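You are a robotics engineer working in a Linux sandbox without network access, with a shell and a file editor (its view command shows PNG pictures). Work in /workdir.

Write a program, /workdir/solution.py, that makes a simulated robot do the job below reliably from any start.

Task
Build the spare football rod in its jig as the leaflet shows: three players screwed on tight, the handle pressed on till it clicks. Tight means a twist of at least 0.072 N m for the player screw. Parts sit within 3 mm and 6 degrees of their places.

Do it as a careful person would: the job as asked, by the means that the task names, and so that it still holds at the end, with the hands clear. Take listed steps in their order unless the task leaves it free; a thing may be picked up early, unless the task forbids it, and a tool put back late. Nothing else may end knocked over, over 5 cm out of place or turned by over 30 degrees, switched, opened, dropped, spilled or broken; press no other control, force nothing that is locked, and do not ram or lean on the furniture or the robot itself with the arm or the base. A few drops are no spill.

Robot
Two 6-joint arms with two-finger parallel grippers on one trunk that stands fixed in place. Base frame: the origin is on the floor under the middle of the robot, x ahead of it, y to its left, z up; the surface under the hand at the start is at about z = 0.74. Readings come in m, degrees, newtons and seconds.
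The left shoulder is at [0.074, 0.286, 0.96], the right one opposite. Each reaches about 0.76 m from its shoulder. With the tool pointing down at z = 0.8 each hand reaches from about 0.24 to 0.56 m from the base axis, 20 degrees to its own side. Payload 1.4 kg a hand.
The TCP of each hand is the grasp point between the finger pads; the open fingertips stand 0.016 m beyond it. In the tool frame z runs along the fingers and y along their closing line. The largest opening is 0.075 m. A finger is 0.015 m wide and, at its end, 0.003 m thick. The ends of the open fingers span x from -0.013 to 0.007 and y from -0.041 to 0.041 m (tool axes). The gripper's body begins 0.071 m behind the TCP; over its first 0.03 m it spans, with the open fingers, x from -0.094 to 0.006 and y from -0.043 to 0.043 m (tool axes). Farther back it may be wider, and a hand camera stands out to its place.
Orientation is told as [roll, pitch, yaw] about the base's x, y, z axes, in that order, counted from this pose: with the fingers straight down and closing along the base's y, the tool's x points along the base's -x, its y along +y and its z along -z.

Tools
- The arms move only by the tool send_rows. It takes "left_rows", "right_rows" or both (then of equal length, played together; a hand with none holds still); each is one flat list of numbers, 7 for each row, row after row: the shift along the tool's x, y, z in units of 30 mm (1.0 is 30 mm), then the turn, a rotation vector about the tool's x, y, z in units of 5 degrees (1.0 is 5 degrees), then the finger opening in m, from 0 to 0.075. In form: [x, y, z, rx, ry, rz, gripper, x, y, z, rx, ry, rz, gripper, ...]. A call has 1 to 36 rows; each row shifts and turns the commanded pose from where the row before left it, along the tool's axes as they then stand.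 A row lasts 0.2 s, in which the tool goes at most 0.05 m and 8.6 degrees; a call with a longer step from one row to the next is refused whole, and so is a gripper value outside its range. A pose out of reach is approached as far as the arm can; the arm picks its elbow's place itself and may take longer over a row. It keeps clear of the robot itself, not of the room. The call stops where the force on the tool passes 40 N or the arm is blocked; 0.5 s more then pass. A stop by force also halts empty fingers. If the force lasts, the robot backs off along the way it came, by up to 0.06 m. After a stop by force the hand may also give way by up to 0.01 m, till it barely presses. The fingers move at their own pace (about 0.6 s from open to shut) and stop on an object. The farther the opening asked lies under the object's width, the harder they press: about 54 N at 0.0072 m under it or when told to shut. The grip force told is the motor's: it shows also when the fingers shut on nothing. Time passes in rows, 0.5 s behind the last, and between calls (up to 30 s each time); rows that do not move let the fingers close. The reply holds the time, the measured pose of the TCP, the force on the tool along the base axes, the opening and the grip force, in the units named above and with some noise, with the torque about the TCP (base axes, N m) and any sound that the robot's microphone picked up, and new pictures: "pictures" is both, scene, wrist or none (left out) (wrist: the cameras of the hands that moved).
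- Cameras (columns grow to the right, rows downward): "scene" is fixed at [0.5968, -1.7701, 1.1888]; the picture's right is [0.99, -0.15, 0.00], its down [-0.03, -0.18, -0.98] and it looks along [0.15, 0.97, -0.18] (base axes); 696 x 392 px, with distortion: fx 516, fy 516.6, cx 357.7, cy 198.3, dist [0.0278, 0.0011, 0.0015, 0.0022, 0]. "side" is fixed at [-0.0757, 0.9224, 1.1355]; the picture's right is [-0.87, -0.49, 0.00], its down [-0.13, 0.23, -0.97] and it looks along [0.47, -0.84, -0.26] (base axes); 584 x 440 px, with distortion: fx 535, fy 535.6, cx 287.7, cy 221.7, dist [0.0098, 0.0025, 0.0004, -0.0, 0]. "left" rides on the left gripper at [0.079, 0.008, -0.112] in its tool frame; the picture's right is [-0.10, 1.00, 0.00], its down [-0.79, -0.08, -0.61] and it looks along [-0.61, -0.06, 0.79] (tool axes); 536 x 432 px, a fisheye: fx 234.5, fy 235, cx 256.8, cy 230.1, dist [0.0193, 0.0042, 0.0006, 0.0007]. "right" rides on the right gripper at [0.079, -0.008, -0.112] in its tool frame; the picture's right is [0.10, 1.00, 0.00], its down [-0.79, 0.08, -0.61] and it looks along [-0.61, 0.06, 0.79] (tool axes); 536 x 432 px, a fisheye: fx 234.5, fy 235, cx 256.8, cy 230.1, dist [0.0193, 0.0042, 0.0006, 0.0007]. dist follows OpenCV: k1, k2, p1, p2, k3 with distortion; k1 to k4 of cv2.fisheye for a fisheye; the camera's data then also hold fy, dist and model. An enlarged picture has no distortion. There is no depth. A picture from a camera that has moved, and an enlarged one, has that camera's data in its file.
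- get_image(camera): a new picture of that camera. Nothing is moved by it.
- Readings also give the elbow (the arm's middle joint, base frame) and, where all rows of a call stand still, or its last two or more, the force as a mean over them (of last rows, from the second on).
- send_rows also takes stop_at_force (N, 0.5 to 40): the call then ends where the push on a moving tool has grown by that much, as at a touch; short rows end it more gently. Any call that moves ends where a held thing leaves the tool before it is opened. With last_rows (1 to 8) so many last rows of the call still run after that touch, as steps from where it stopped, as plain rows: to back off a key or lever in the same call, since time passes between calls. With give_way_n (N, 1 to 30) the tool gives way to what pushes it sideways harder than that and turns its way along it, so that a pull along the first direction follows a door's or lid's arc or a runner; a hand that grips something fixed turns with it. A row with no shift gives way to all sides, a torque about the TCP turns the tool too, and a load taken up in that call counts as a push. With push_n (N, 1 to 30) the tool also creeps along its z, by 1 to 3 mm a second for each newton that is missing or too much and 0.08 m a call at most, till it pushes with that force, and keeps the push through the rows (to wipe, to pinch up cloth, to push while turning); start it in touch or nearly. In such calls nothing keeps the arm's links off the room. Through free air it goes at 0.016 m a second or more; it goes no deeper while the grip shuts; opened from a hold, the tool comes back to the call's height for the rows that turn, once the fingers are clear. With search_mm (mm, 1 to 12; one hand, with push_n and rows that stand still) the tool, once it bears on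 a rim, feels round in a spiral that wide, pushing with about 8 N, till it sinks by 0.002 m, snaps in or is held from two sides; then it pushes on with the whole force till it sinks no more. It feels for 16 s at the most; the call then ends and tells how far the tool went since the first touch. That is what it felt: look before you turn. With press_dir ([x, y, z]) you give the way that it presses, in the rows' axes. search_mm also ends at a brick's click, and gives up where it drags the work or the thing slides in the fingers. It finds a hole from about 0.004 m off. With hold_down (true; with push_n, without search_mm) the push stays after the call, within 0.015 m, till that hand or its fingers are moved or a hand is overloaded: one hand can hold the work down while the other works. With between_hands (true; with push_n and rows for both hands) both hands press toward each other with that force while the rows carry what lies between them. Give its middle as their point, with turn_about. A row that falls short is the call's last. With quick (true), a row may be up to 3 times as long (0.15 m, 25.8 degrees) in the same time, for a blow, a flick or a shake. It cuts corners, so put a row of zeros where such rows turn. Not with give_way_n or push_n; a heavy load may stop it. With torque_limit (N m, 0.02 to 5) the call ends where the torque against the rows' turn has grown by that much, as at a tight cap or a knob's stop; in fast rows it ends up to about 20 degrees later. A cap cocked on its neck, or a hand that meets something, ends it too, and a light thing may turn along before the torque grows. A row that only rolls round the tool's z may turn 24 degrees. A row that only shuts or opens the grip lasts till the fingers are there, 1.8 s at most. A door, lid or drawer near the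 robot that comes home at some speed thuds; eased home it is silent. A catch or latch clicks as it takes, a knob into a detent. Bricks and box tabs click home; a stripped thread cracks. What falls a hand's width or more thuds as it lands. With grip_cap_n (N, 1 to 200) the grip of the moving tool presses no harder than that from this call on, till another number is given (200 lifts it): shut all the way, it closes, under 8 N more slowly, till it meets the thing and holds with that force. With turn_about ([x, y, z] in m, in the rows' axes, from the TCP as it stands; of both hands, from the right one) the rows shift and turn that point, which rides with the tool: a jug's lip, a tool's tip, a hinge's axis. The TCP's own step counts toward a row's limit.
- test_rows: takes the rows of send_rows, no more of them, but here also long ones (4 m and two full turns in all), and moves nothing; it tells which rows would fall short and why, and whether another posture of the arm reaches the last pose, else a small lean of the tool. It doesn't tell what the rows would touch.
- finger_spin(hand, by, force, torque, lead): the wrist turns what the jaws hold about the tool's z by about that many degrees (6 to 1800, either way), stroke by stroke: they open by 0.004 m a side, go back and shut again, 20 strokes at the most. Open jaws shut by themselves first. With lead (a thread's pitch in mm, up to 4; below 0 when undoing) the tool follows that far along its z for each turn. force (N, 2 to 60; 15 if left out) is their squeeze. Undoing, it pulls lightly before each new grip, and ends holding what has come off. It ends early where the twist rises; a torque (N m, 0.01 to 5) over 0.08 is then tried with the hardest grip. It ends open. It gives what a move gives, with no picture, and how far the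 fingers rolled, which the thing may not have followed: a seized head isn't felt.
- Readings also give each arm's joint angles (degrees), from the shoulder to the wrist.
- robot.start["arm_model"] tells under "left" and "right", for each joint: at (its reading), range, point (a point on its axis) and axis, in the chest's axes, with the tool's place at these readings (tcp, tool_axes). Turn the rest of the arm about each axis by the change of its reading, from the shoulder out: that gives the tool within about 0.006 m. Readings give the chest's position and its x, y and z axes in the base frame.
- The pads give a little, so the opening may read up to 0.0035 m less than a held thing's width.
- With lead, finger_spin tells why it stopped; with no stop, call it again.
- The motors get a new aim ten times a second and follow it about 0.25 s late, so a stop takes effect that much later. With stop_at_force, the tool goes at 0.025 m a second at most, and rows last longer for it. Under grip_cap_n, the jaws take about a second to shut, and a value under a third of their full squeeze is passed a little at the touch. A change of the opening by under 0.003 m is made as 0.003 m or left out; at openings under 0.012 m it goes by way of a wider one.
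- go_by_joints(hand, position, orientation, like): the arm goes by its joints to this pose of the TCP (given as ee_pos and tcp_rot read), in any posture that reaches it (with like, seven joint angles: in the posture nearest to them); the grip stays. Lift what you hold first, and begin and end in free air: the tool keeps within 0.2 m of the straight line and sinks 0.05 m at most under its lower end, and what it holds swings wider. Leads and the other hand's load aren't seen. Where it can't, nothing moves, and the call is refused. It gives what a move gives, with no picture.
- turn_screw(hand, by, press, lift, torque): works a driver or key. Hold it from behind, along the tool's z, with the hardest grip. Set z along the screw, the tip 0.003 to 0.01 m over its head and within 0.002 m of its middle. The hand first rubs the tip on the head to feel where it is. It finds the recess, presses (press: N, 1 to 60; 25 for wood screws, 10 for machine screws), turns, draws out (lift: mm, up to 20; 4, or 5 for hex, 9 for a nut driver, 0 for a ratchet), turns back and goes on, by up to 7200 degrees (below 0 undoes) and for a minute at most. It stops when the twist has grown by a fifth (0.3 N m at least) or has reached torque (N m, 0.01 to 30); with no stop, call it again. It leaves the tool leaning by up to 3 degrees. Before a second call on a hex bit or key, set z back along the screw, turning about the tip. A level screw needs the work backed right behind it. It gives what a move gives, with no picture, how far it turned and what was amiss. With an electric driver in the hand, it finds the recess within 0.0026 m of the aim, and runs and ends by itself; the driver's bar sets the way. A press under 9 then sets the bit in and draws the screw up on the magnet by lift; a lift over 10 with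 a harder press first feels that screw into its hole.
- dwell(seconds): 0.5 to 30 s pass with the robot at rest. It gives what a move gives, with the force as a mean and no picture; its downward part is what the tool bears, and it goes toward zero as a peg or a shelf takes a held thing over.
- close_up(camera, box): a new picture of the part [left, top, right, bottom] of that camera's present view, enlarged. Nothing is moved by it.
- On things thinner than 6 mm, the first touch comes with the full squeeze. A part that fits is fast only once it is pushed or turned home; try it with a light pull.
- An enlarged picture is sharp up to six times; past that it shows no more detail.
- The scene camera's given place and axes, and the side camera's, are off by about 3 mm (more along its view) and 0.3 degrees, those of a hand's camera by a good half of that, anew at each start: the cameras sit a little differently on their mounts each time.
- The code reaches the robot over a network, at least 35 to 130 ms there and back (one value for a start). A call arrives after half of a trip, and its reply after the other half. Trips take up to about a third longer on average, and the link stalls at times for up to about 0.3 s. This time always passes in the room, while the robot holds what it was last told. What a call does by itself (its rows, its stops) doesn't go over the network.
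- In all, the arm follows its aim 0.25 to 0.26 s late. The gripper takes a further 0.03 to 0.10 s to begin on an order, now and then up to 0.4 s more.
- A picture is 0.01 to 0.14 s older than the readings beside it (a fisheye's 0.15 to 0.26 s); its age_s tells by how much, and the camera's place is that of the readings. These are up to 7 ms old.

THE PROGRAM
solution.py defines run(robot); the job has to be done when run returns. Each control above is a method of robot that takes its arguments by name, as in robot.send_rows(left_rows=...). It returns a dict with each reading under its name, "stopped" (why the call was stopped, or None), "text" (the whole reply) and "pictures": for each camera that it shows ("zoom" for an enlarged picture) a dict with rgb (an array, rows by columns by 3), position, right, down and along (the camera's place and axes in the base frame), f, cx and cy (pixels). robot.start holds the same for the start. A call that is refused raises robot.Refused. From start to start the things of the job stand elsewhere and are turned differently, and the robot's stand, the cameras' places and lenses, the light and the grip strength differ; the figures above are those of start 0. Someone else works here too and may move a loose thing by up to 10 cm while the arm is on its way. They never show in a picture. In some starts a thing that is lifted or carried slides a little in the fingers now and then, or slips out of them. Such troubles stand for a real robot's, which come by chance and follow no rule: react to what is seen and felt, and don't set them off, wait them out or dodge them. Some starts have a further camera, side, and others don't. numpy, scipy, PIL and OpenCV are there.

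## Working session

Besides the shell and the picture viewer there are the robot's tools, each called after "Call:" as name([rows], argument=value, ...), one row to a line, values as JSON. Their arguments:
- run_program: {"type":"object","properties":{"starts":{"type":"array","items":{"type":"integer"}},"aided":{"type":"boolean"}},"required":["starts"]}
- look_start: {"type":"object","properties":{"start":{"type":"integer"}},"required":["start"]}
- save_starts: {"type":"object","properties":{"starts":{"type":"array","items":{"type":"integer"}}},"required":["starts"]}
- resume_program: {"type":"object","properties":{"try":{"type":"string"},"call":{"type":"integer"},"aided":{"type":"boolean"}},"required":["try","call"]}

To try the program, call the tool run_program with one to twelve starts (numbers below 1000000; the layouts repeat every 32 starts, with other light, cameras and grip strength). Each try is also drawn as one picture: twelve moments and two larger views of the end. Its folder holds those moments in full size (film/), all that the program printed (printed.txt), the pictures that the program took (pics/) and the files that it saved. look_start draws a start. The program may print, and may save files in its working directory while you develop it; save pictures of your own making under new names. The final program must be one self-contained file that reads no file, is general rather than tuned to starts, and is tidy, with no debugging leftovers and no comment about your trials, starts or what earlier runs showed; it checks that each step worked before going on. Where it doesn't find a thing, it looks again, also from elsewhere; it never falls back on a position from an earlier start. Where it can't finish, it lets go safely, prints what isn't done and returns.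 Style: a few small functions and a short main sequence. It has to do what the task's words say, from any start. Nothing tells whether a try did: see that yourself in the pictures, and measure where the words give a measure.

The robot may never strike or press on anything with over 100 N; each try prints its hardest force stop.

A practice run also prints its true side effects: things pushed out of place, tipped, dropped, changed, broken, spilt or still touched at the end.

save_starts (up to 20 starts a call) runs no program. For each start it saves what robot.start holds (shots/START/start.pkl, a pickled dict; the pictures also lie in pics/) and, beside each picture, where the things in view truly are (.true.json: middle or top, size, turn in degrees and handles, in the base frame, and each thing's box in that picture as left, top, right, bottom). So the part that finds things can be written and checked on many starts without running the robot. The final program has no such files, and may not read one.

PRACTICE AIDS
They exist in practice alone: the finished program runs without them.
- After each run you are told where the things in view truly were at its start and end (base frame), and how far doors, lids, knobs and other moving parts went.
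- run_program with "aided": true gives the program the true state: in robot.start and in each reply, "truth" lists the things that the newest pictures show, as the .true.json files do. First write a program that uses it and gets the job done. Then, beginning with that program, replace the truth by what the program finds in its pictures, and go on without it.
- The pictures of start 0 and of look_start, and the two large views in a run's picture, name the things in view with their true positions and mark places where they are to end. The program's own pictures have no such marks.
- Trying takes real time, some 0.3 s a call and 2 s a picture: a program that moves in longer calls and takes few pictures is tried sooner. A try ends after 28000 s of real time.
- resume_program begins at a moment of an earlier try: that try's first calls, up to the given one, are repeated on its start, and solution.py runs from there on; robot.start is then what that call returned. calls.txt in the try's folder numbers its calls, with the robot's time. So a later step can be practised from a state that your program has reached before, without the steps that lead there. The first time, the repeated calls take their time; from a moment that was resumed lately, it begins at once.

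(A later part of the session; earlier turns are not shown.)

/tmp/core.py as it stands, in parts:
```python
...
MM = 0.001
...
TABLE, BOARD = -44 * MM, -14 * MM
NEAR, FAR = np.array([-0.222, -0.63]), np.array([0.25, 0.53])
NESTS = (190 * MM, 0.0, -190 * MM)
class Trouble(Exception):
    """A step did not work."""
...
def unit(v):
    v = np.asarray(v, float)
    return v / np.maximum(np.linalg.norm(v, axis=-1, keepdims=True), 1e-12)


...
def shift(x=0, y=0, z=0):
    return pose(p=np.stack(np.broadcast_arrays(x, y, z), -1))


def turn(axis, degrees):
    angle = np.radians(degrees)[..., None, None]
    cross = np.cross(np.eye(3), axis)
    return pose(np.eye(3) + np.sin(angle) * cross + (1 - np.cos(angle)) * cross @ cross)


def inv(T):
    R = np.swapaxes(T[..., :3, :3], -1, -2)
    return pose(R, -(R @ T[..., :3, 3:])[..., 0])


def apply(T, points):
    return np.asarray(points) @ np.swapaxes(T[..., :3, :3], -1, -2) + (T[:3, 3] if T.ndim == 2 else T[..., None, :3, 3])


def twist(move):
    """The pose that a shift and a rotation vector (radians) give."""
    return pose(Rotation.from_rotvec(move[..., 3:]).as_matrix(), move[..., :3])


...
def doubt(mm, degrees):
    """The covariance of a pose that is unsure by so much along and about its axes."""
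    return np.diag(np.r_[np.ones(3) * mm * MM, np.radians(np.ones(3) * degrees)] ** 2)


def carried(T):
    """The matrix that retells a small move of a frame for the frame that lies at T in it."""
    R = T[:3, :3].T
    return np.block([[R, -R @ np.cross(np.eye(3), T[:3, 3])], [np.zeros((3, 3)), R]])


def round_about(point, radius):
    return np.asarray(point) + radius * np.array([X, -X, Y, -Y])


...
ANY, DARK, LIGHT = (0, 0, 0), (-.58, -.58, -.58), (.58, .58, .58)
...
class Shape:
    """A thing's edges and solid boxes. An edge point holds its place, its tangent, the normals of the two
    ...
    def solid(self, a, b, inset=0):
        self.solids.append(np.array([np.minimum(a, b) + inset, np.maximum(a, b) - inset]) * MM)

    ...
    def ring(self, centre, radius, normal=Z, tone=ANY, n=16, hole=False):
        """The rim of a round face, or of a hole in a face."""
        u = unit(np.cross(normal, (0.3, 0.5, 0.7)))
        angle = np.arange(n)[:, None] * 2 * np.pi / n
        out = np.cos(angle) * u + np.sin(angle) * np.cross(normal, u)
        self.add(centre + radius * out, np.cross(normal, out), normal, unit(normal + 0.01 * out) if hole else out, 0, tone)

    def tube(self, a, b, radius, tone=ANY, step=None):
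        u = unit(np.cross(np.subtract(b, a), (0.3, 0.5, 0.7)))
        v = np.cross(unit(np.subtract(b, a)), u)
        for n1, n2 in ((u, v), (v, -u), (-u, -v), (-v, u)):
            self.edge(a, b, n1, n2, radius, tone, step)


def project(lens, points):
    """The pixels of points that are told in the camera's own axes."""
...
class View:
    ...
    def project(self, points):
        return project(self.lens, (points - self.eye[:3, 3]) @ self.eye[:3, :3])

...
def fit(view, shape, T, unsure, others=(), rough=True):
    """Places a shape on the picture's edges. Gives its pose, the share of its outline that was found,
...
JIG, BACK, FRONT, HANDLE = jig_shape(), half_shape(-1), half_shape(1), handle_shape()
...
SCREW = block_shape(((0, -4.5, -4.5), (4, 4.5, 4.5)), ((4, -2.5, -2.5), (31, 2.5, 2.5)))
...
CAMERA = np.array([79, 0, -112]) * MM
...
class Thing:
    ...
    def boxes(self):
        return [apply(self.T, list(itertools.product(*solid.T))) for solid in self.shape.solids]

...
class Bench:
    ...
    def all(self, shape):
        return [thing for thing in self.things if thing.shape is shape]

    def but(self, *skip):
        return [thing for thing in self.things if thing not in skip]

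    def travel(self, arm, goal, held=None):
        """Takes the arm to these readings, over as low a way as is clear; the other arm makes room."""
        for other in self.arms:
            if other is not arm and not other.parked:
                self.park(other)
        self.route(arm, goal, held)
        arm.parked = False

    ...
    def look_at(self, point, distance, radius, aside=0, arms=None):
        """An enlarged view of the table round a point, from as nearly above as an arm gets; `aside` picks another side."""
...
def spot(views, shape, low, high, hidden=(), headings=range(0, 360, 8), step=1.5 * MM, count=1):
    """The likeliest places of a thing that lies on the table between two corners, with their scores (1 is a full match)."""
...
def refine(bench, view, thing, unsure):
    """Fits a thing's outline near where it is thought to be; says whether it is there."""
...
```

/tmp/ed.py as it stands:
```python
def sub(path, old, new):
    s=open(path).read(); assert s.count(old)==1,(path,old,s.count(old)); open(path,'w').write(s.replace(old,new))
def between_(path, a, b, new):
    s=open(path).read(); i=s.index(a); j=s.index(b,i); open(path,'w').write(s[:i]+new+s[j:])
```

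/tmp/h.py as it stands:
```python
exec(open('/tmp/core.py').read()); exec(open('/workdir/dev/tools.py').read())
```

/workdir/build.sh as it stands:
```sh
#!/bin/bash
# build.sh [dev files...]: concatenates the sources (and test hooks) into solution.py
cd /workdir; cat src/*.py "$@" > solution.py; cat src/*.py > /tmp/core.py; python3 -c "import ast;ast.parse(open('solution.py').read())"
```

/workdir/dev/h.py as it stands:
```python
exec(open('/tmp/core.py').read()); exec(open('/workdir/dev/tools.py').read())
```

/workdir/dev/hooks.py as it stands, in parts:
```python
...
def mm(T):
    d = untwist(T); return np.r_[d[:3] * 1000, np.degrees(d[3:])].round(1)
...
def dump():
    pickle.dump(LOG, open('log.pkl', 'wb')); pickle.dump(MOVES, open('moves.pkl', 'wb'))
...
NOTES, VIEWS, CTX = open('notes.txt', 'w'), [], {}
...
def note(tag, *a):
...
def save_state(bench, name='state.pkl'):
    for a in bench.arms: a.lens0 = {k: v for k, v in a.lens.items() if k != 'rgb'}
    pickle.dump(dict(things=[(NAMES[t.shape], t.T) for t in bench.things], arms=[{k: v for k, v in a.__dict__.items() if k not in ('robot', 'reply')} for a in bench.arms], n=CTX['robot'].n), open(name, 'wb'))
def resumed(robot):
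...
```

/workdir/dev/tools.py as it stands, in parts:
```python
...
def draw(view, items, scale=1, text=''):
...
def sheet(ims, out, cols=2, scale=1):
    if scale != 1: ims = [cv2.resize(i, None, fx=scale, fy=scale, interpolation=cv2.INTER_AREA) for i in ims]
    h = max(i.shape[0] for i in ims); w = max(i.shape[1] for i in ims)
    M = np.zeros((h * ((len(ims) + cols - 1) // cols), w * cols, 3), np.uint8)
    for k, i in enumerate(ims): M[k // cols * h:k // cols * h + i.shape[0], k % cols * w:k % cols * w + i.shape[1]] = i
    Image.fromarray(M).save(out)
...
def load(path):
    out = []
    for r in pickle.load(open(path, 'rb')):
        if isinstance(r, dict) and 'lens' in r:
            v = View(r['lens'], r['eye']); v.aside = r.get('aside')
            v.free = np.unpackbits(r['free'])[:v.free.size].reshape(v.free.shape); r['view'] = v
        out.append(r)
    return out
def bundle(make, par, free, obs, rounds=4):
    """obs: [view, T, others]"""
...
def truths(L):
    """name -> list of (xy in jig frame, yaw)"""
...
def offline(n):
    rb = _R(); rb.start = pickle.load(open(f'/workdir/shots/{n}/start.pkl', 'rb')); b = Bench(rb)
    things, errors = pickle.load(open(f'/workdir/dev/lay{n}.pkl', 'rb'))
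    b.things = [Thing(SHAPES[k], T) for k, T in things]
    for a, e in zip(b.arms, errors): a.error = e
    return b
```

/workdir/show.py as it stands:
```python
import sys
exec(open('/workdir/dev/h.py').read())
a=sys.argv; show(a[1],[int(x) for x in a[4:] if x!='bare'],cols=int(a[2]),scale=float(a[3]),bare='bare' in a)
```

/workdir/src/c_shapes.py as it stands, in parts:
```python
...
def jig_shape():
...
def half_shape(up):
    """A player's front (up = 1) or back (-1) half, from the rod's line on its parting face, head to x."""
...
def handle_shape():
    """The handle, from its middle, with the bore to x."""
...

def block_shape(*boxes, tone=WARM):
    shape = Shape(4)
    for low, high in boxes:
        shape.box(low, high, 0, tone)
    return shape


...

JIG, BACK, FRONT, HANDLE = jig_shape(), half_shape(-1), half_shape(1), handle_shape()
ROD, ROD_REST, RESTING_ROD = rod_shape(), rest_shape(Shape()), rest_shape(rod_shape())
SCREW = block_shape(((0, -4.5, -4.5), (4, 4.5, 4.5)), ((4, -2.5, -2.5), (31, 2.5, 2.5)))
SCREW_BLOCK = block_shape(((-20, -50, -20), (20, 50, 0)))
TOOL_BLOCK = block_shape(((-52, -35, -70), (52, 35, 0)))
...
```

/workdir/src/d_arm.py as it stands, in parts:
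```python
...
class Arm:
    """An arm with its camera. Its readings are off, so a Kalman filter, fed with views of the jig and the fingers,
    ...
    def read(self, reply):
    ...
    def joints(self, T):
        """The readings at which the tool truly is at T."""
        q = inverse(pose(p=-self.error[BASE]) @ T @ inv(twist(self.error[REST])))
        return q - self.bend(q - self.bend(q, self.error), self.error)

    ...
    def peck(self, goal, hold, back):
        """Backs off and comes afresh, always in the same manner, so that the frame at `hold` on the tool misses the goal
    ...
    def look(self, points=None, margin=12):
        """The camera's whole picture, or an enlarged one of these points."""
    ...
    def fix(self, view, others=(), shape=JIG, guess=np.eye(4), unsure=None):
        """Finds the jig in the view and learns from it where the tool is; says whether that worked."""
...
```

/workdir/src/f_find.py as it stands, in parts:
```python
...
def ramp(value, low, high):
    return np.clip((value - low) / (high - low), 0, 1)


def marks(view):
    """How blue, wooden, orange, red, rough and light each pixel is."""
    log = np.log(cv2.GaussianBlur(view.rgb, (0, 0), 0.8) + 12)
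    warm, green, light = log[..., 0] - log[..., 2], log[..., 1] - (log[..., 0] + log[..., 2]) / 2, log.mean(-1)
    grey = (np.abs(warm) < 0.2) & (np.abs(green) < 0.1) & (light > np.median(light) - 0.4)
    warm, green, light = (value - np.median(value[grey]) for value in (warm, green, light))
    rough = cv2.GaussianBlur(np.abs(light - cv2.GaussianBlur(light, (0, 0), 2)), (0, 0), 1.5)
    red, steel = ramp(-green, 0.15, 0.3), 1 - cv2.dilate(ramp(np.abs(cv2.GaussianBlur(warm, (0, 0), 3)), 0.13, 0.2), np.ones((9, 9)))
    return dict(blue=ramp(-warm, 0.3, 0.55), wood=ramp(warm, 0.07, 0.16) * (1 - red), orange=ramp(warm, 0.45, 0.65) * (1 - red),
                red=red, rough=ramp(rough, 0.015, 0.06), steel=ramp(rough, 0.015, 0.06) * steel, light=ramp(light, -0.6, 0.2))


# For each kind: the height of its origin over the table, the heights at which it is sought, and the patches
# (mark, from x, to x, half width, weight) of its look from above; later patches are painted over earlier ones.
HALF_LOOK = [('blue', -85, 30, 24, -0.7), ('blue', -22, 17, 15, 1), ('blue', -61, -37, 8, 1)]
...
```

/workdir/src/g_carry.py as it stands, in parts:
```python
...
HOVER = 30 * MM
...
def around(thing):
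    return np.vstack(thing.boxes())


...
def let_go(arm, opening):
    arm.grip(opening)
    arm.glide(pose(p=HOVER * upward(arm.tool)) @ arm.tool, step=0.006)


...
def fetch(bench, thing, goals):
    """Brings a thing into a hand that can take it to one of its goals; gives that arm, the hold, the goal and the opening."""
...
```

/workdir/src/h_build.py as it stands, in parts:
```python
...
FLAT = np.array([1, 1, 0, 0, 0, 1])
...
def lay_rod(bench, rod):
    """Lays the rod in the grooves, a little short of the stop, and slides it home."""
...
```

Call:
resume_program(try="018_start10", call=239, aided=true)

```text
start 10: the program ran to its end; ended at 503 s after 80 calls; force stops 0; side effects: none; picture: runs/021_start10/film.png
truly, at the start (base frame, m): drilled steel rod middle [0.674, 0.071, 0.762], turned 91.0 degrees; player back half middle [0.467, 0.413, 0.749], turned -75.0 degrees; player front half middle [0.383, -0.037, 0.747], turned -143.0 degrees; player back half middle [0.417, 0.281, 0.749], turned 17.0 degrees; player front half middle [0.405, -0.215, 0.747], turned -6.0 degrees; player back half middle [0.406, 0.089, 0.749], turned -151.0 degrees; player front half middle [0.468, -0.379, 0.747], turned 116.0 degrees; player screw middle [0.617, -0.13, 0.743], turned -178.0 degrees; player screw middle [0.488, -0.316, 0.743], turned -121.0 degrees; player screw middle [0.35, -0.177, 0.743], turned 140.0 degrees; rod handle middle [0.601, -0.274, 0.756], turned -93.0 degrees; screw block middle [0.485, -0.24, 0.75], turned -90.0 degrees; electric cross screwdriver middle [0.6, -0.391, 0.899], turned 0.0 degrees; way bar (green end pushed in: it drives in; red: o middle [0.6, -0.396, 0.848], slid to 0.005 (shut -0.005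, open 0.005); electric cross screwdriver shaft middle [0.6, -0.39, 0.795], turned to -0.0 degrees (shut 0.0, open 360.0); tool block middle [0.6, -0.39, 0.775], turned 0.0 degrees
truly, at the end (base frame, m): drilled steel rod middle [0.545, 0.06, 0.784], turned 8.0 degrees; player back half middle [0.525, 0.28, 0.779], turned -90.0 degrees; player front half middle [0.383, -0.037, 0.747], turned -143.0 degrees; player back half middle [0.525, 0.09, 0.779], turned -90.0 degrees; player front half middle [0.405, -0.215, 0.747], turned -6.0 degrees; player back half middle [0.525, -0.1, 0.779], turned -90.0 degrees; player front half middle [0.468, -0.379, 0.747], turned 116.0 degrees; player screw middle [0.617, -0.13, 0.743], turned -178.0 degrees; player screw middle [0.488, -0.316, 0.743], turned -121.0 degrees; player screw middle [0.35, -0.177, 0.743], turned 140.0 degrees; rod handle middle [0.601, -0.274, 0.756], turned -93.0 degrees; cross screwdriver middle [0.645, 0.474, 0.755], turned 20.0 degrees; rod rest middle [0.673, 0.071, 0.751], turned -90.0 degrees; electric cross screwdriver middle [0.6, -0.391, 0.899], turned 0.0 degrees; way bar (green end pushed in: it drives in; red: o middle [0.6, -0.396, 0.848], slid to 0.005 (shut -0.005, open 0.005); screw block middle [0.485, -0.24, 0.75], turned -90.0 degrees
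truly, parts that move: way bar (green end pushed in: it drives in; red: o slides from -5 (shut) to 5 (open) mm: 5 at the start, 5 to 5 on the way, 5 at the end; electric cross screwdriver shaft turns from 0 (shut) to 360 (open) degrees: -0 at the start, -0 to -0 on the way, -0 at the end
```

```bash
cd /workdir; cut -c1-170 runs/021_start10/notes.txt | grep -v "fix jig"
```

```text
[242] v0 refine rrod 0.73 (129.8 11.4 -24.8 | -0.0 -0.4 90.8) moved [-6.8 -9.2 -2.8 -0.  -0.4 -0.2]
[248] v1 refine rrod 0.79 (126.6 10.3 -25.2 | -0.3 0.1 90.8) moved [-1.   3.3 -0.4 -0.3  0.5 -0. ]
[253] v2 refine rrod 0.81 (126.4 10.7 -25.9 | -0.4 0.0 90.6) moved [ 0.4  0.2 -0.7 -0.1 -0.1 -0.1]
[258] grip off [0.  0.4 0.6 0.2 0.1 0. ] q [-24.  70.  50.  21.  -5.  69.]
[266] v3 refine rod 0.67 (0.6 -3.4 38.1 | -0.0 1.1 89.7) moved [-0.3  0.  -0.5 -0.1  1.5 -0.4]
[266] seen [ 1.2  0.4 37.9  0.   0.8 -0.2]
[268] peck 0 [ 0.2  0.1 21.9 -0.2 -0.2  0. ] miss [0.2 0.1 4.7]
[269] v4 refine rod 0.85 (-0.2 -4.1 22.1 | -0.4 0.2 89.9) moved [-0.3  0.1  0.2 -0.1  0.4 -0.2]
[269] seen [ 0.  -0.3 23.4 -0.5 -0.  -0.3]
[271] peck 1 [ 0.  -0.6 13.6 -0.3 -0.6 -0.1] miss [ 0.2 -0.2  5.6]
[272] v5 refine rod 0.77 (0.6 -3.9 13.1 | -0.3 -5.2 91.2) moved [ 0.   0.  -0.5  0.1 -4.6  1.3]
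[272] seen [ 0.6 -0.3 13.2 -0.3 -5.2  1.3]
[274] peck 2 [ 1.3  0.7 11.   0.3 -0.  -0.2] miss [0.6 0.2 5.2]
[275] v6 refine rod 0.84 (-0.8 -3.0 11.1 | 0.2 1.2 90.8) moved [-0.3  0.1  0.1 -0.1  1.2  1. ]
[275] seen [ 1.7  0.8 11.3  0.1  1.1  0.9]
[276] peck 3 [ 1.1 -0.9  0.1  0.5  0.5  0.1] miss [ 1.  -0.1  5.5]
[278] push (0, 0, -2) [ 1.5  0.6 -2.5  0.6  0.5  0.3] [-0.9, 0.5, 4.1] [-0.15 -0.16 -0.09  0.05  0.57  0.62]
[279] v7 refine rod 0.77 (-0.5 -3.0 -1.9 | 0.6 -3.1 90.7) moved [-0.5 -0.   0.6 -0.  -3.6  0.4]
[279] seen [ 1.4  0.3 -0.9  0.5 -3.2  0.8]
[280] push (0, 4, -1) [ 5.5 -0.9 -2.3 -0.5 -1.2  0.7] [2.4, -5.8, 1.2] [ 0.04 -0.47  0.07  0.25 -1.56 -0.27]
[281] v8 refine rod 0.87 (0.7 -0.3 -2.0 | -0.5 1.0 89.6) moved [-1.8  0.2  0.3  0.   2.2 -1. ]
[281] seen [ 2.8 -1.2 -1.5 -0.6  1.  -0.6]
[283] push (0, 10, -1) [ 6.  -0.9 -3.  -0.4  0.7 -0.2] [-0.6, -8.4, 2.2] [-0.42 -0.2  -0.84  1.73  0.58 -0.36]
[284] v9 refine rod 0.85 (1.0 1.7 -3.3 | -0.3 0.1 90.1) moved [-0.3 -0.  -0.3  0.1 -0.6  0.3]
[284] seen [ 3.6 -1.3 -2.  -0.4  0.2 -0.1]
[286] push (0, 2, -1) [ 1.9 -2.2 -0.6 -0.7  0.7 -0.3] [-0.6, -1.4, 0.8] [ 0.11 -0.21 -0.32  1.5   0.38 -0.34]
[287] v10 refine rod 0.86 (2.3 -2.1 -0.5 | -0.6 0.4 90.3) moved [ 0.  -0.   0.   0.1 -0.3  0.7]
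[287] seen [ 2.2 -1.4 -1.4 -0.6  0.4  0.2]
[294] v11 refine rod 1.00 (0.0 0.0 0.0 | 0.0 0.0 90.0) moved [0. 0. 0. 0. 0. 0.]
[297] v12 refine rod 1.00 (0.0 0.0 0.0 | 0.0 0.0 90.0) moved [0. 0. 0. 0. 0. 0.]
[300] v13 refine rod 1.00 (0.0 0.0 0.0 | 0.0 0.0 90.0) moved [0. 0. 0. 0. 0. 0.]
[303] v14 refine rod 1.00 (0.0 0.0 0.0 | 0.0 0.0 90.0) moved [0. 0. 0. 0. 0. 0.]
[308] v15 refine rod 1.00 (0.0 0.0 0.0 | 0.0 0.0 90.0) moved [0. 0. 0. 0. 0. 0.]
[311] v16 refine rod 1.00 (0.0 0.0 0.0 | 0.0 0.0 90.0) moved [0. 0. 0. 0. 0. 0.]
[316] v17 refine rod 1.00 (0.0 0.0 0.0 | 0.0 0.0 90.0) moved [0. 0. 0. 0. 0. 0.]
[319] v18 refine rod 1.00 (0.0 0.0 0.0 | 0.0 0.0 90.0) moved [0. 0. 0. 0. 0. 0.]
```

```bash
cd /workdir; python3 show.py 021_start10 4 0.7 5 9 11 12 13 15 17 18
```

```text
(no output)
```

View /tmp/a.png

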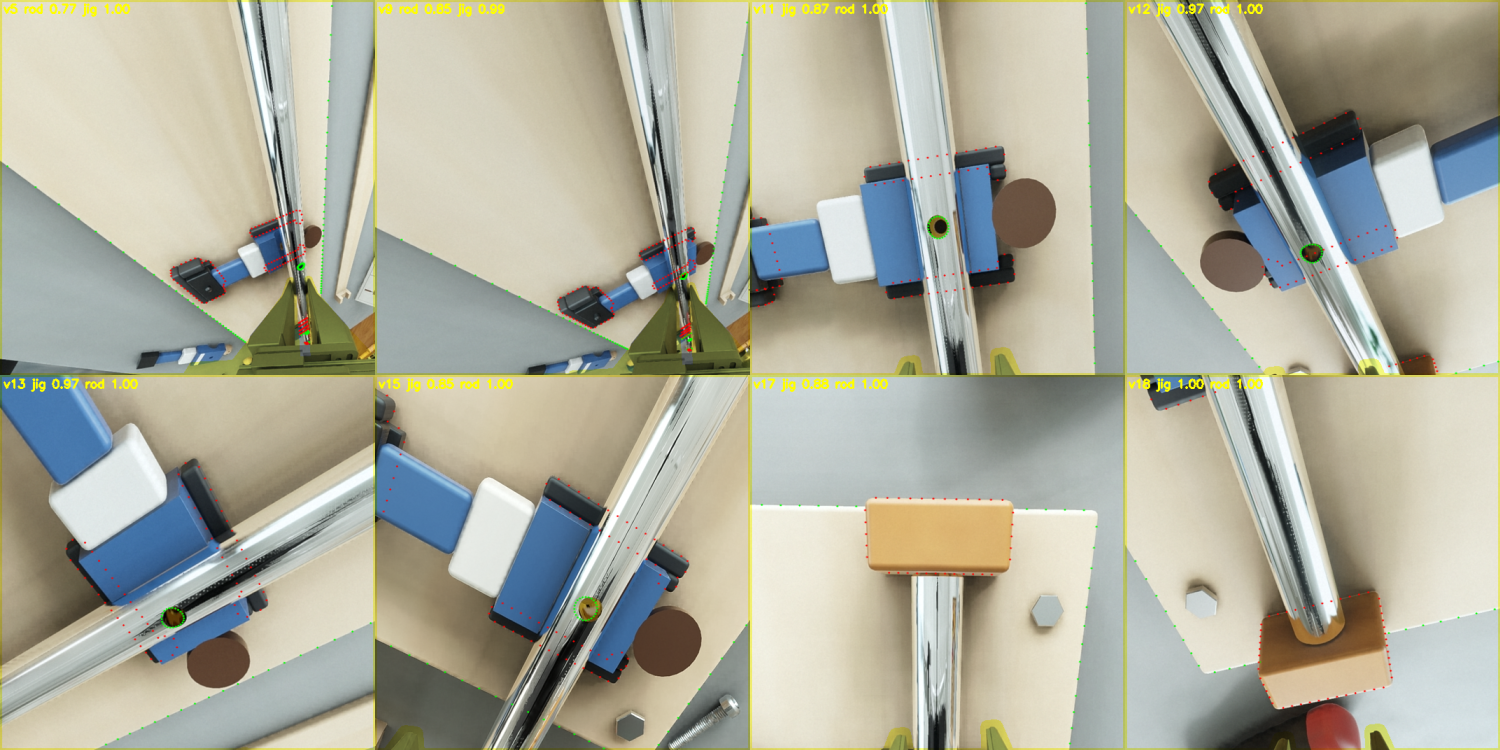

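```bash
cd /workdir
cp /tmp/ed.py dev/ed.py
python3 - <<'E'
exec(open('/workdir/dev/ed.py').read())
between_('src/g_carry.py','def around','def take','''def around(thing):
    return np.vstack(thing.boxes())


def check_hold(bench, arm, thing, hold, also=np.zeros((0, 3))):
    """Sees how the thing sits in the hand, and where the jig is if it shows; gives the thing's pose in the tool's frame."""
    thing.T = arm.tool @ hold
    view, slide = arm.look(np.vstack([around(thing), also])), carried(shift(z=-0.01) @ hold)
    if not any(refine(bench, view, thing, slide @ doubt((size, 0.5, size), (1, 2 * size, 1)) @ slide.T) for size in (1.5, 6)):
        raise Trouble('it is not in the hand')
    hold = inv(arm.tool) @ thing.T
    arm.fix(view, bench.but(bench.things[0]))
    thing.T = arm.tool @ hold
    return hold


''')
between_('src/h_build.py','def seat','def lay_rod','''def astray(arm, half, goal):
    """How far a half's corners lie from their places; what the camera tells along its line of sight counts for less."""
    corners = np.array([(-70, 0, 0), (10, 15, 0), (10, -15, 0)]) * MM
    off, ray = apply(half.T, corners) - apply(goal, corners), unit(apply(goal, corners) - apply(arm.tool, CAMERA))
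    return np.linalg.norm(off - 0.65 * ray * (off * ray).sum(1, keepdims=True), axis=1).max()


def seat(bench, arm, half, hold, goal):
    """Sets a held half down on its place again and again, each time with a better aim, till it sinks in."""
    near, miss = round_about(goal[:3, 3] - (0.02, 0, 0.014), 0.06), np.zeros(6)
    bench.travel(arm, arm.joints(shift(z=HOVER) @ goal @ inv(hold)), half)
    hold = check_hold(bench, arm, half, hold, near)
    for n in range(16):
        aim = goal @ twist(-miss * FLAT) @ shift(z=(10 if n == 0 else -4) * MM)
        miss += max(0.6 / (1 + n / 2), 0.3) * (arm.peck(aim, hold, 23 * MM * Z) - miss)
        note('peck', n, mm(inv(goal) @ arm.tool @ hold), 'miss', (miss * 1000)[:3].round(1))
        hold = check_hold(bench, arm, half, hold, near)
        note('seen', mm(inv(goal) @ half.T), 'astray %.1f' % (astray(arm, half, goal) * 1000))
        if astray(arm, half, goal) < 1.6 * MM:
            return
    raise Trouble('it did not go in')


def place_half(bench, half, goal):
    arm, hold, _, opening = fetch(bench, half, goal[None])
    seat(bench, arm, half, hold, goal)
    let_go(arm, opening)
    hold = check_hold(bench, arm, half, inv(arm.tool) @ goal, round_about(goal[:3, 3] - (0.02, 0, 0.014), 0.06))
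    note('END', mm(inv(goal) @ half.T), 'astray %.1f' % (astray(arm, half, goal) * 1000))
    half.T = goal


''')
E
python3 mkstate.py runs/021_start10/state.pkl
cat > dev/e16.py <<'E'

def run(robot):
    bench = resumed(robot); robot = CTX['robot']
    try:
        for half, y in zip(sorted(bench.all(FRONT), key=lambda t: -t.T[1, 3]), NESTS):
            place_half(bench, half, shift(y=y))
        for y in NESTS:
            for aside in (0, 70, -60):
                arm, v = bench.look_at(np.array([-.02, y, 0]), .17, .07, aside)
                arm.fix(v, bench.but(bench.things[0]))
        for screw in bench.all(SCREW):
            for aside in (0, 70):
                arm, v = bench.look_at(apply(screw.T, .015 * X), .17, .025, aside); note('refine', v, screw, screw.T, 1)
        save_state(bench)
    finally:
        dump()
E
./build.sh dev/hooks.py dev/state.py dev/e16.py
```

```text
call 319
```

Call:
resume_program(try="021_start10", call=319, aided=true)

```text
start 10: the program ran to its end; ended at 756 s after 152 calls; force stops 0; side effects: none; picture: runs/022_start10/film.png
truly, at the start (base frame, m): drilled steel rod middle [0.674, 0.071, 0.762], turned 91.0 degrees; player back half middle [0.467, 0.413, 0.749], turned -75.0 degrees; player front half middle [0.383, -0.037, 0.747], turned -143.0 degrees; player back half middle [0.417, 0.281, 0.749], turned 17.0 degrees; player front half middle [0.405, -0.215, 0.747], turned -6.0 degrees; player back half middle [0.406, 0.089, 0.749], turned -151.0 degrees; player front half middle [0.468, -0.379, 0.747], turned 116.0 degrees; player screw middle [0.617, -0.13, 0.743], turned -178.0 degrees; player screw middle [0.488, -0.316, 0.743], turned -121.0 degrees; player screw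 middle [0.35, -0.177, 0.743], turned 140.0 degrees; rod handle middle [0.601, -0.274, 0.756], turned -93.0 degrees; screw block middle [0.485, -0.24, 0.75], turned -90.0 degrees; electric cross screwdriver middle [0.6, -0.391, 0.899], turned 0.0 degrees; way bar (green end pushed in: it drives in; red: o middle [0.6, -0.396, 0.848], slid to 0.005 (shut -0.005, open 0.005); electric cross screwdriver shaft middle [0.6, -0.39, 0.795], turned to -0.0 degrees (shut 0.0, open 360.0); tool block middle [0.6, -0.39, 0.775], turned 0.0 degrees
truly, at the end (base frame, m): drilled steel rod middle [0.545, 0.06, 0.784], turned 4.0 degrees; player back half middle [0.525, 0.28, 0.779], turned -90.0 degrees; player front half middle [0.524, 0.28, 0.791], turned -90.0 degrees; player back half middle [0.525, 0.09, 0.779], turned -90.0 degrees; player front half middle [0.525, 0.091, 0.791], turned -90.0 degrees; player back half middle [0.525, -0.1, 0.779], turned -90.0 degrees; player front half middle [0.526, -0.1, 0.791], turned -90.0 degrees; player screw middle [0.617, -0.13, 0.743], turned -178.0 degrees; player screw middle [0.488, -0.316, 0.743], turned -121.0 degrees; player screw middle [0.35, -0.177, 0.743], turned 140.0 degrees; rod handle middle [0.601, -0.274, 0.756], turned -93.0 degrees; screw block middle [0.485, -0.24, 0.75], turned -90.0 degrees; electric cross screwdriver shaft middle [0.6, -0.39, 0.795], turned to -0.0 degrees (shut 0.0, open 360.0); tool block middle [0.6, -0.39, 0.775], turned 0.0 degrees; way bar (green end pushed in: it drives in; red: o middle [0.6, -0.396, 0.848], slid to 0.005 (shut -0.005, open 0.005); electric cross screwdriver middle [0.6, -0.391, 0.899], turned 0.0 degrees
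truly, parts that move: way bar (green end pushed in: it drives in; red: o slides from -5 (shut) to 5 (open) mm: 5 at the start, 5 to 5 on the way, 5 at the end; electric cross screwdriver shaft turns from 0 (shut) to 360 (open) degrees: -0 at the start, -0 to -0 on the way, -0 at the end
```

```bash
cd /workdir; cut -c1-150 runs/022_start10/notes.txt | grep -E "peck|seen|END|PLAN|grip|screw"
```

```text
[324] PLAN left front (-150.4 -143.1 -41.2 | 0.2 -1.4 -53.4) grip (-18.4 0.0 21.5 | 0.0 -5.0 0.0) 0.046 to (0.0 190.0 0.0 | 0.0 0.0 0.0) True
[335] grip off [-0.6  0.1 -1.2  0.4 -0.3 -0.1] q [-48.  59.  64.  48.  -0.   5.]
[342] peck 0 [-1.6  0.9  9.6  0.6  0.1  0.3] miss [-0.9  0.6 -0.2]
[343] seen [-2.5  1.3 11.2  0.9  0.2 -0.1] astray 6.9
[344] peck 1 [ 1.5 -0.2 -2.   0.3 -0.3 -0.1] miss [-0.3  0.5  0.7]
[345] seen [-0.1 -0.2 -0.3  0.1  0.3 -0.3] astray 0.5
[349] END [-0.2 -0.3  0.1 -0.   0.1 -0.6] astray 0.5
[354] PLAN right front (-140.6 -286.3 -45.2 | 0.2 -2.0 84.6) grip (-27.3 0.0 21.1 | 0.0 -40.0 0.0) 0.046 to (0.0 0.0 0.0 | 0.0 0.0 0.0) True
[363] grip off [-0.3 -1.2 -0.2 -0.   0.1 -0. ] q [  0.  30. 124.  16.  41. -81.]
[370] peck 0 [-2.7 -1.2  7.9 -0.4  0.5  0.3] miss [-1.6 -0.7 -1.2]
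[371] seen [-2.5 -1.3  7.6 -0.4  0.2  0.5] astray 6.7
[372] peck 1 [ 2.1  3.   2.4  0.5 -0.5 -0.1] miss [-0.8  0.4  1.8]
[373] seen [ 2.7  3.3  3.5  0.4 -0.1 -0.2] astray 5.5
[375] peck 2 [ 1.4  1.2  0.4  0.4 -0.4 -0.3] miss [-0.4  0.8  2.6]
[376] seen [ 0.6  1.2 -0.1  0.2 -0.3  0. ] astray 1.3
[380] END [-0.3  1.3  0.5  0.3 -0.1  0.2] astray 1.5
[383] PLAN right front (-102.3 -483.7 -44.5 | 0.1 -2.5 -153.3) grip (-12.9 -0.0 22.0 | 0.0 -15.0 180.0) 0.046 to (-92.0 -470.0 -44.0 | 0.0 0.0 90.0) F
[390] grip off [ 0.2 -0.  -0.5 -0.3 -0.2  0.4] q [-13.  38. 105.  21.  11. -38.]
[402] PLAN right front (-93.0 -467.2 -45.7 | -0.2 -1.5 90.0) grip (-19.8 0.0 21.8 | 0.0 -10.0 0.0) 0.046 to (0.0 -190.0 0.0 | 0.0 0.0 0.0) True
[409] grip off [-0.9 -0.1  0.6  0.1 -0.2  0. ] q [ -12.   40.  101.   37.   11. -102.]
[416] peck 0 [-2.2  0.4  8.3 -0.2  0.4 -0.2] miss [-1.3  0.2 -1. ]
[417] seen [-3.6  0.3 10.  -0.7  1.4 -0.5] astray 5.6
[418] peck 1 [-0.6 -0.1  0.2 -0.7 -0.1 -0.3] miss [-1.5  0.2  1.1]
[419] seen [ 0.7  0.2 -0.4 -0.3  0.4  0.3] astray 0.7
[423] END [0.5 0.4 0.4 0.1 0.3 0.3] astray 0.8
[457] v34 refine screw 1.00 (-203.0 -282.0 -39.5 | 0.0 0.0 64.0) moved [0. 0. 0. 0. 0. 0.]
[460] v35 refine screw 1.00 (-203.0 -282.0 -39.5 | 0.0 0.0 64.0) moved [0. 0. 0. 0. 0. 0.]
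[463] v36 refine screw 1.00 (73.0 -204.0 -39.5 | 0.0 0.0 -104.0) moved [0. 0. 0. 0. 0. 0.]
[465] v37 refine screw 1.00 (73.0 -204.0 -39.5 | 0.0 0.0 -104.0) moved [0. 0. 0. 0. 0. 0.]
[468] v38 refine screw 1.00 (-44.0 -408.0 -39.5 | 0.0 0.0 168.0) moved [0. 0. 0. 0. 0. 0.]
[471] v39 refine screw 1.00 (-44.0 -408.0 -39.5 | 0.0 0.0 168.0) moved [0. 0. 0. 0. 0. 0.]
```

```bash
cd /workdir; python3 show.py 022_start10 4 0.7 25 28 29 31 34 35 36 39 bare
```

```text
(no output)
```

View /tmp/a.png

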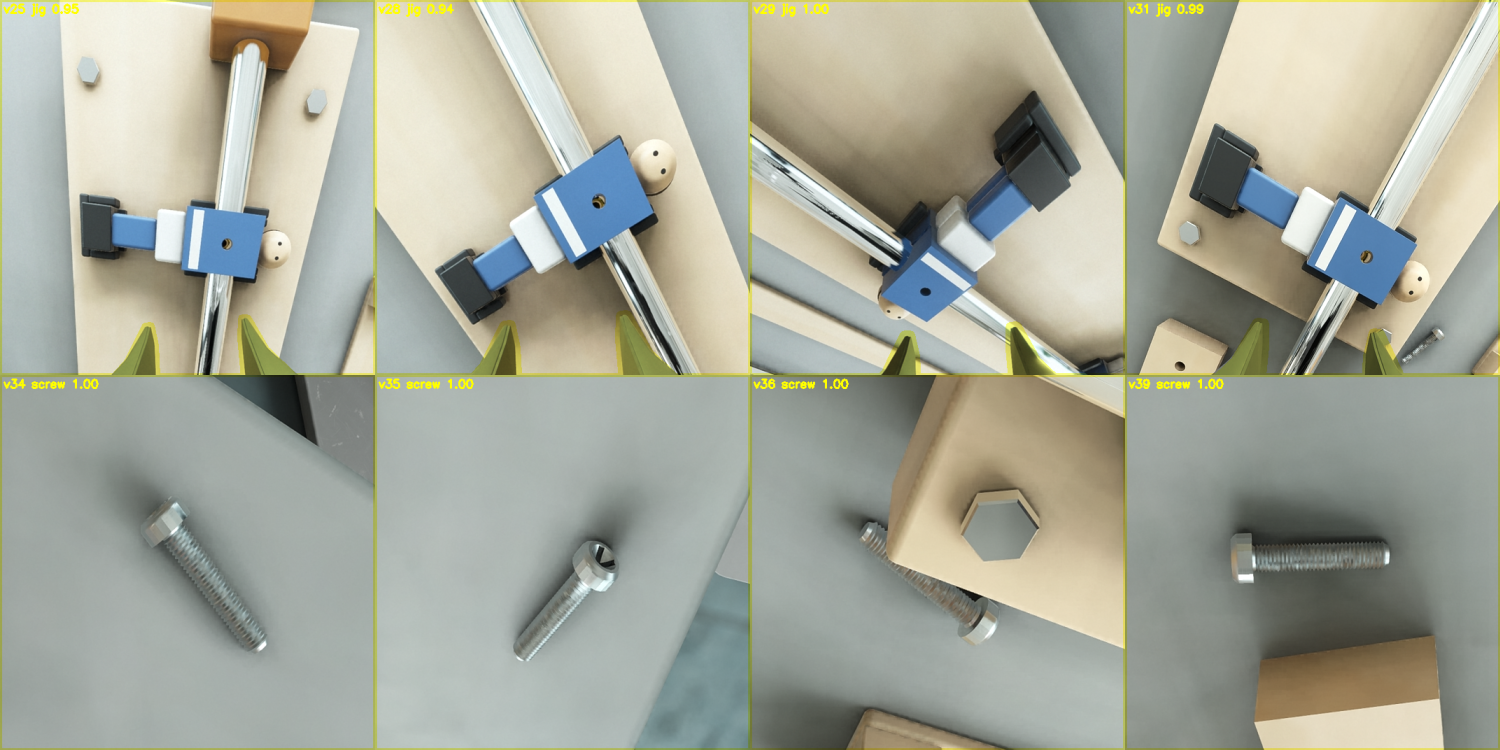

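```bash
cd /workdir; cat > dev/fit_screw.py <<'E'
exec(open('/workdir/dev/h.py').read())
L=load('/workdir/runs/022_start10/log.pkl')
def make(p):
    s=Shape(1)
    s.tube((p['h0'],0,0),(p['h1'],0,0),p['hr'],ANY,.5); s.tube((p['h1']+.5,0,0),(30.3,0,0),p['sr'],ANY,1)
    s.ring((p['h1'],0,0),p['hr'],X,ANY,32); s.ring((0,0,0),p['tr'],-X,ANY,24); s.ring((31,0,0),p['er'],X,ANY,24)
    s.solid((.3,-3.2,-3.2),(3.9,3.2,3.2)); s.solid((.8,-4.2,-1.7),(3.9,4.2,1.7)); s.solid((.8,-1.7,-4.2),(3.9,1.7,4.2)); s.solid((4,-1.8,-1.8),(30.8,1.8,1.8))
    return s
P=dict(h0=1,h1=4,hr=4.5,sr=2.45,tr=3.6,er=2)
obs=[]
for r in L[34:40]:
    T=r['items'][0][3]; v=r['view']; m=T[:2,3]
    (sc,T),=spot([v],SCREW,m-.02,m+.02,[(JIG,np.eye(4))],range(0,360,4),.0005)
    T0=T=T@turn(Y,4.3)
    for u in (doubt((1.5,1.5,.3),(.1,.3,3)),): T,sh,_=fit(v,make(P),T,u,[(JIG,np.eye(4))])
    print(round(sc,2),mm(inv(r['items'][0][3])@T0),mm(inv(T0)@T),round(sh,2)); obs.append([v,T,[(JIG,np.eye(4))]])
for k in range(2): bundle(make,P,['h1','hr','sr','tr','er'],obs)
def crop(o):
    im=draw(o[0],[(make(P),o[1])],1.6); c=(o[0].project(apply(o[1],.015*X))*1.6).astype(int).clip(240,610); return im[c[1]-240:c[1]+240,c[0]-240:c[0]+240]
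sheet([crop(o) for o in obs],'/tmp/a.png',3,.9)
E
python3 dev/fit_screw.py
```

```text
0.41 [ 2.   1.5  0.  -0.2  4.3  4. ] [ 0.  -1.3 -0.1  0.   0.1  1.5] 0.63
0.46 [ 3.6  0.6  0.  -0.2  4.3  4. ] [ 1.1 -0.2 -0.1  0.   0.5  1.1] 0.89
0.03 [ 3.9  3.   0.   0.3  4.3 -8. ] [-1.5 -1.  -0.6 -0.  -0.1  3.3] 0.77
0.21 [-6.1  9.8  0.   0.2  4.3 -4. ] [ 0.9  0.3  0.1 -0.  -0.3  0.1] 0.88
0.44 [ 1.9  5.5  0.  -0.   4.3 -0. ] [-0.3 -0.4 -0.1  0.   0.1  3.5] 0.52
0.56 [-0.3  6.1  0.  -0.2  4.3  4. ] [-0.1  0.6 -0.3 -0.   0.2 -4.7] 0.59
rms 0.62 {'h1': 4.05, 'hr': 4.27, 'sr': 2.25, 'tr': 3.31, 'er': 1.89}
rms 0.63 {'h1': 4.05, 'hr': 4.22, 'sr': 2.21, 'tr': 3.24, 'er': 1.81}
```

View /tmp/a.png

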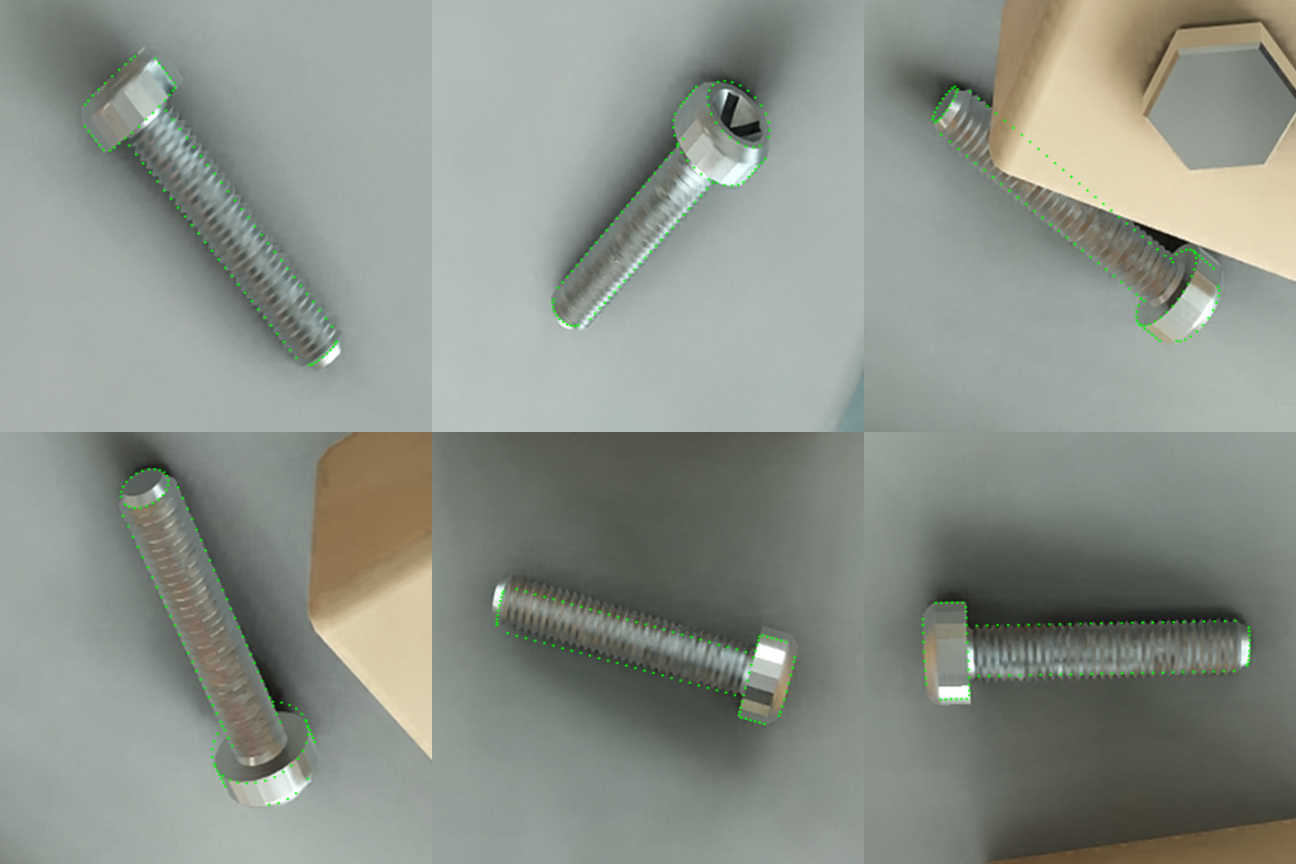

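```bash
cd /workdir
python3 - <<'E'
exec(open('/workdir/dev/ed.py').read())
between_('src/c_shapes.py','SCREW = block','SCREW_BLOCK','')
sub('src/c_shapes.py','def block_shape','''def screw_shape():
    """A screw, from the top of its head, with the tip to x."""
    shape = Shape(1)
    shape.tube((1, 0, 0), (4, 0, 0), 4.45, ANY, 0.5)
    shape.tube((4.5, 0, 0), (30.3, 0, 0), 2.4, ANY, 0.7)
    for x, radius, normal in ((0, 3.4, -X), (4, 4.45, X), (31, 1.85, X)):
        shape.ring((x, 0, 0), radius, normal, ANY, 24)
    shape.solid((0.3, -3.3, -3.3), (3.9, 3.3, 3.3))
    shape.solid((4, -1.8, -1.8), (30.8, 1.8, 1.8))
    return shape


def block_shape''')
sub('src/c_shapes.py','JIG, BACK, FRONT, HANDLE = jig_shape(), half_shape(-1), half_shape(1), handle_shape()','JIG, BACK, FRONT, HANDLE, SCREW = jig_shape(), half_shape(-1), half_shape(1), handle_shape(), screw_shape()')
between_('src/f_find.py','def marks','# For each kind','''def marks(view):
    """How blue, wooden, orange, red, rough and light each pixel is."""
    size = max(1.0, view.lens['f'] * -view.eye[2, 2] / (view.eye[2, 3] - TABLE) / 1900)
    log = np.log(cv2.GaussianBlur(view.rgb, (0, 0), 0.8 * size ** 0.5) + 12)
    warm, green, light = log[..., 0] - log[..., 2], log[..., 1] - (log[..., 0] + log[..., 2]) / 2, log.mean(-1)
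    grey = (np.abs(warm) < 0.2) & (np.abs(green) < 0.1) & (light > np.median(light) - 0.4)
    warm, green, light = (value - np.median(value[grey]) for value in (warm, green, light))
    rough = cv2.GaussianBlur(np.abs(light - cv2.GaussianBlur(light, (0, 0), 2 * size ** 0.5)), (0, 0), 1.5 * size)
    red, steel = ramp(-green, 0.15, 0.3), 1 - cv2.dilate(ramp(np.abs(cv2.GaussianBlur(warm, (0, 0), 3 * size)), 0.13, 0.2), np.ones((9, 9)))
    return dict(blue=ramp(-warm, 0.3, 0.55), wood=ramp(warm, 0.07, 0.16) * (1 - red), orange=ramp(warm, 0.45, 0.65) * (1 - red),
                red=red, rough=ramp(rough, 0.015, 0.06), steel=ramp(rough, 0.015, 0.06) * steel, light=ramp(light, -0.6, 0.2))


''')
E
./build.sh; cat > /tmp/t.py <<'E'
exec(open('/workdir/dev/h.py').read())
L=load('/workdir/runs/022_start10/log.pkl'); ims=[]
for r in L[34:40]:
    T=r['items'][0][3]; v=r['view']; m=T[:2,3]
    (sc,T),=spot([v],SCREW,m-.02,m+.02,[(JIG,np.eye(4))],range(0,360,3),.0005)
    T=T@turn(Y,4.3); print(round(sc,2))
    c=v.project(apply(T,.015*X)).astype(int).clip(170,366); cut=lambda a:a[c[1]-170:c[1]+170,c[0]-170:c[0]+170]
    ims.append(np.vstack([cut(draw(v,[(SCREW,T)])),cut(np.dstack([v.marks['steel'],v.marks['rough'],v.marks['rough']])*255).astype(np.uint8)]))
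sheet(ims,'/tmp/a.png',6,.7)
E
python3 /tmp/t.py
```

```text
0.42
0.64
0.05
0.32
0.56
0.64
```

View /tmp/a.png

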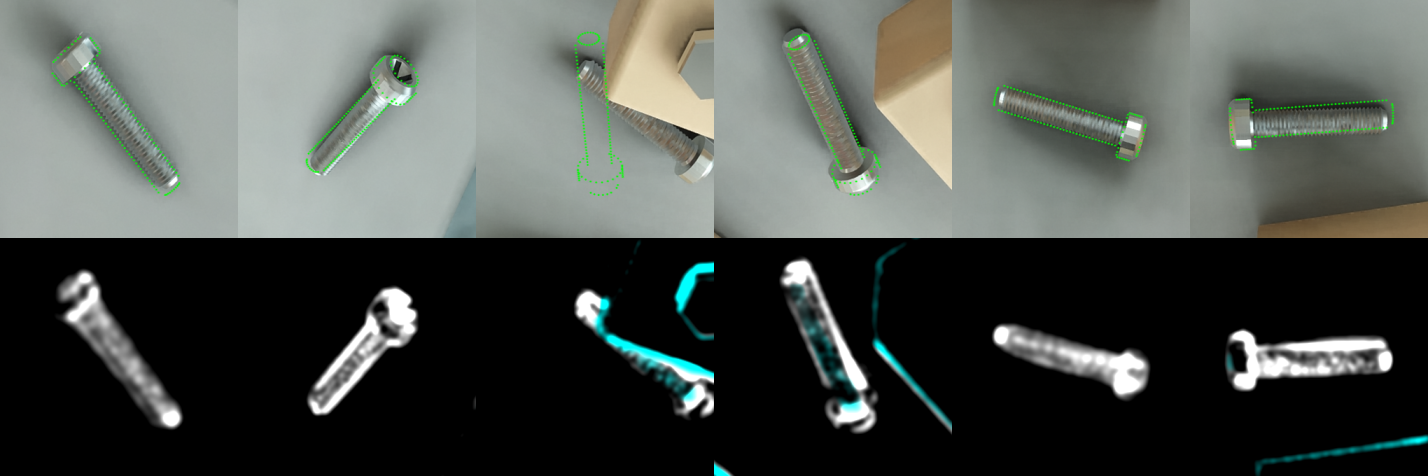

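```bash
cd /workdir; python3 - <<'E'
exec(open('/workdir/dev/ed.py').read())
between_('src/f_find.py','    red, steel = ','# For each kind','''    rough = ramp(rough - 2 * np.median(rough), 0.01 / size, 0.055 / size)
    red, wooden = ramp(-green, 0.15, 0.3), ramp(np.abs(cv2.GaussianBlur(warm, (0, 0), 3 * size)) / size ** 0.4, 0.13, 0.2)
    return dict(blue=ramp(-warm, 0.3, 0.55), wood=ramp(warm, 0.07, 0.16) * (1 - red), orange=ramp(warm, 0.45, 0.65) * (1 - red),
                red=red, rough=rough, steel=rough * (1 - cv2.dilate(wooden, np.ones((9, 9)))), light=ramp(light, -0.6, 0.2))


''')
E
./build.sh; python3 /tmp/t.py; cat > dev/t_screws.py <<'E'
exec(open('/workdir/dev/h.py').read())
for n in (3,5,7,9,10,11):
    L=load(f'/workdir/runs/014_start{n}/log.pkl'); views=[r['view'] for r in L if 'view' in r][-14:]
    b=offline(n); tr=truths(L)['player screw']
    for t in b.things[1:]: t.T=shift(z=.005)@t.T
    found=spot(views,SCREW,NEAR,FAR,[t for t in b.things if t.shape is not SCREW],step=MM,count=7)
    print(n,' '.join('%.2f%s'%(s,'*' if min(np.linalg.norm(apply(T,.0155*X)[:2]-p) for p,_ in tr)<.012 else '') for s,T in found))
E
python3 dev/t_screws.py
```

```text
0.91
0.9
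0.08
0.71
0.93
0.87
3 0.77* 0.71* 0.67* 0.41 0.41 0.40 0.39
5 0.73* 0.64* 0.61 0.57* 0.50 0.46 0.45
7 0.86* 0.69 0.62* 0.56* 0.47 0.47 0.45
9 0.61* 0.61* 0.59* 0.51 0.46 0.46 0.45
10 0.71* 0.71* 0.58* 0.49 0.46 0.46 0.45
11 0.81* 0.78* 0.68* 0.46 0.45 0.44 0.44
```

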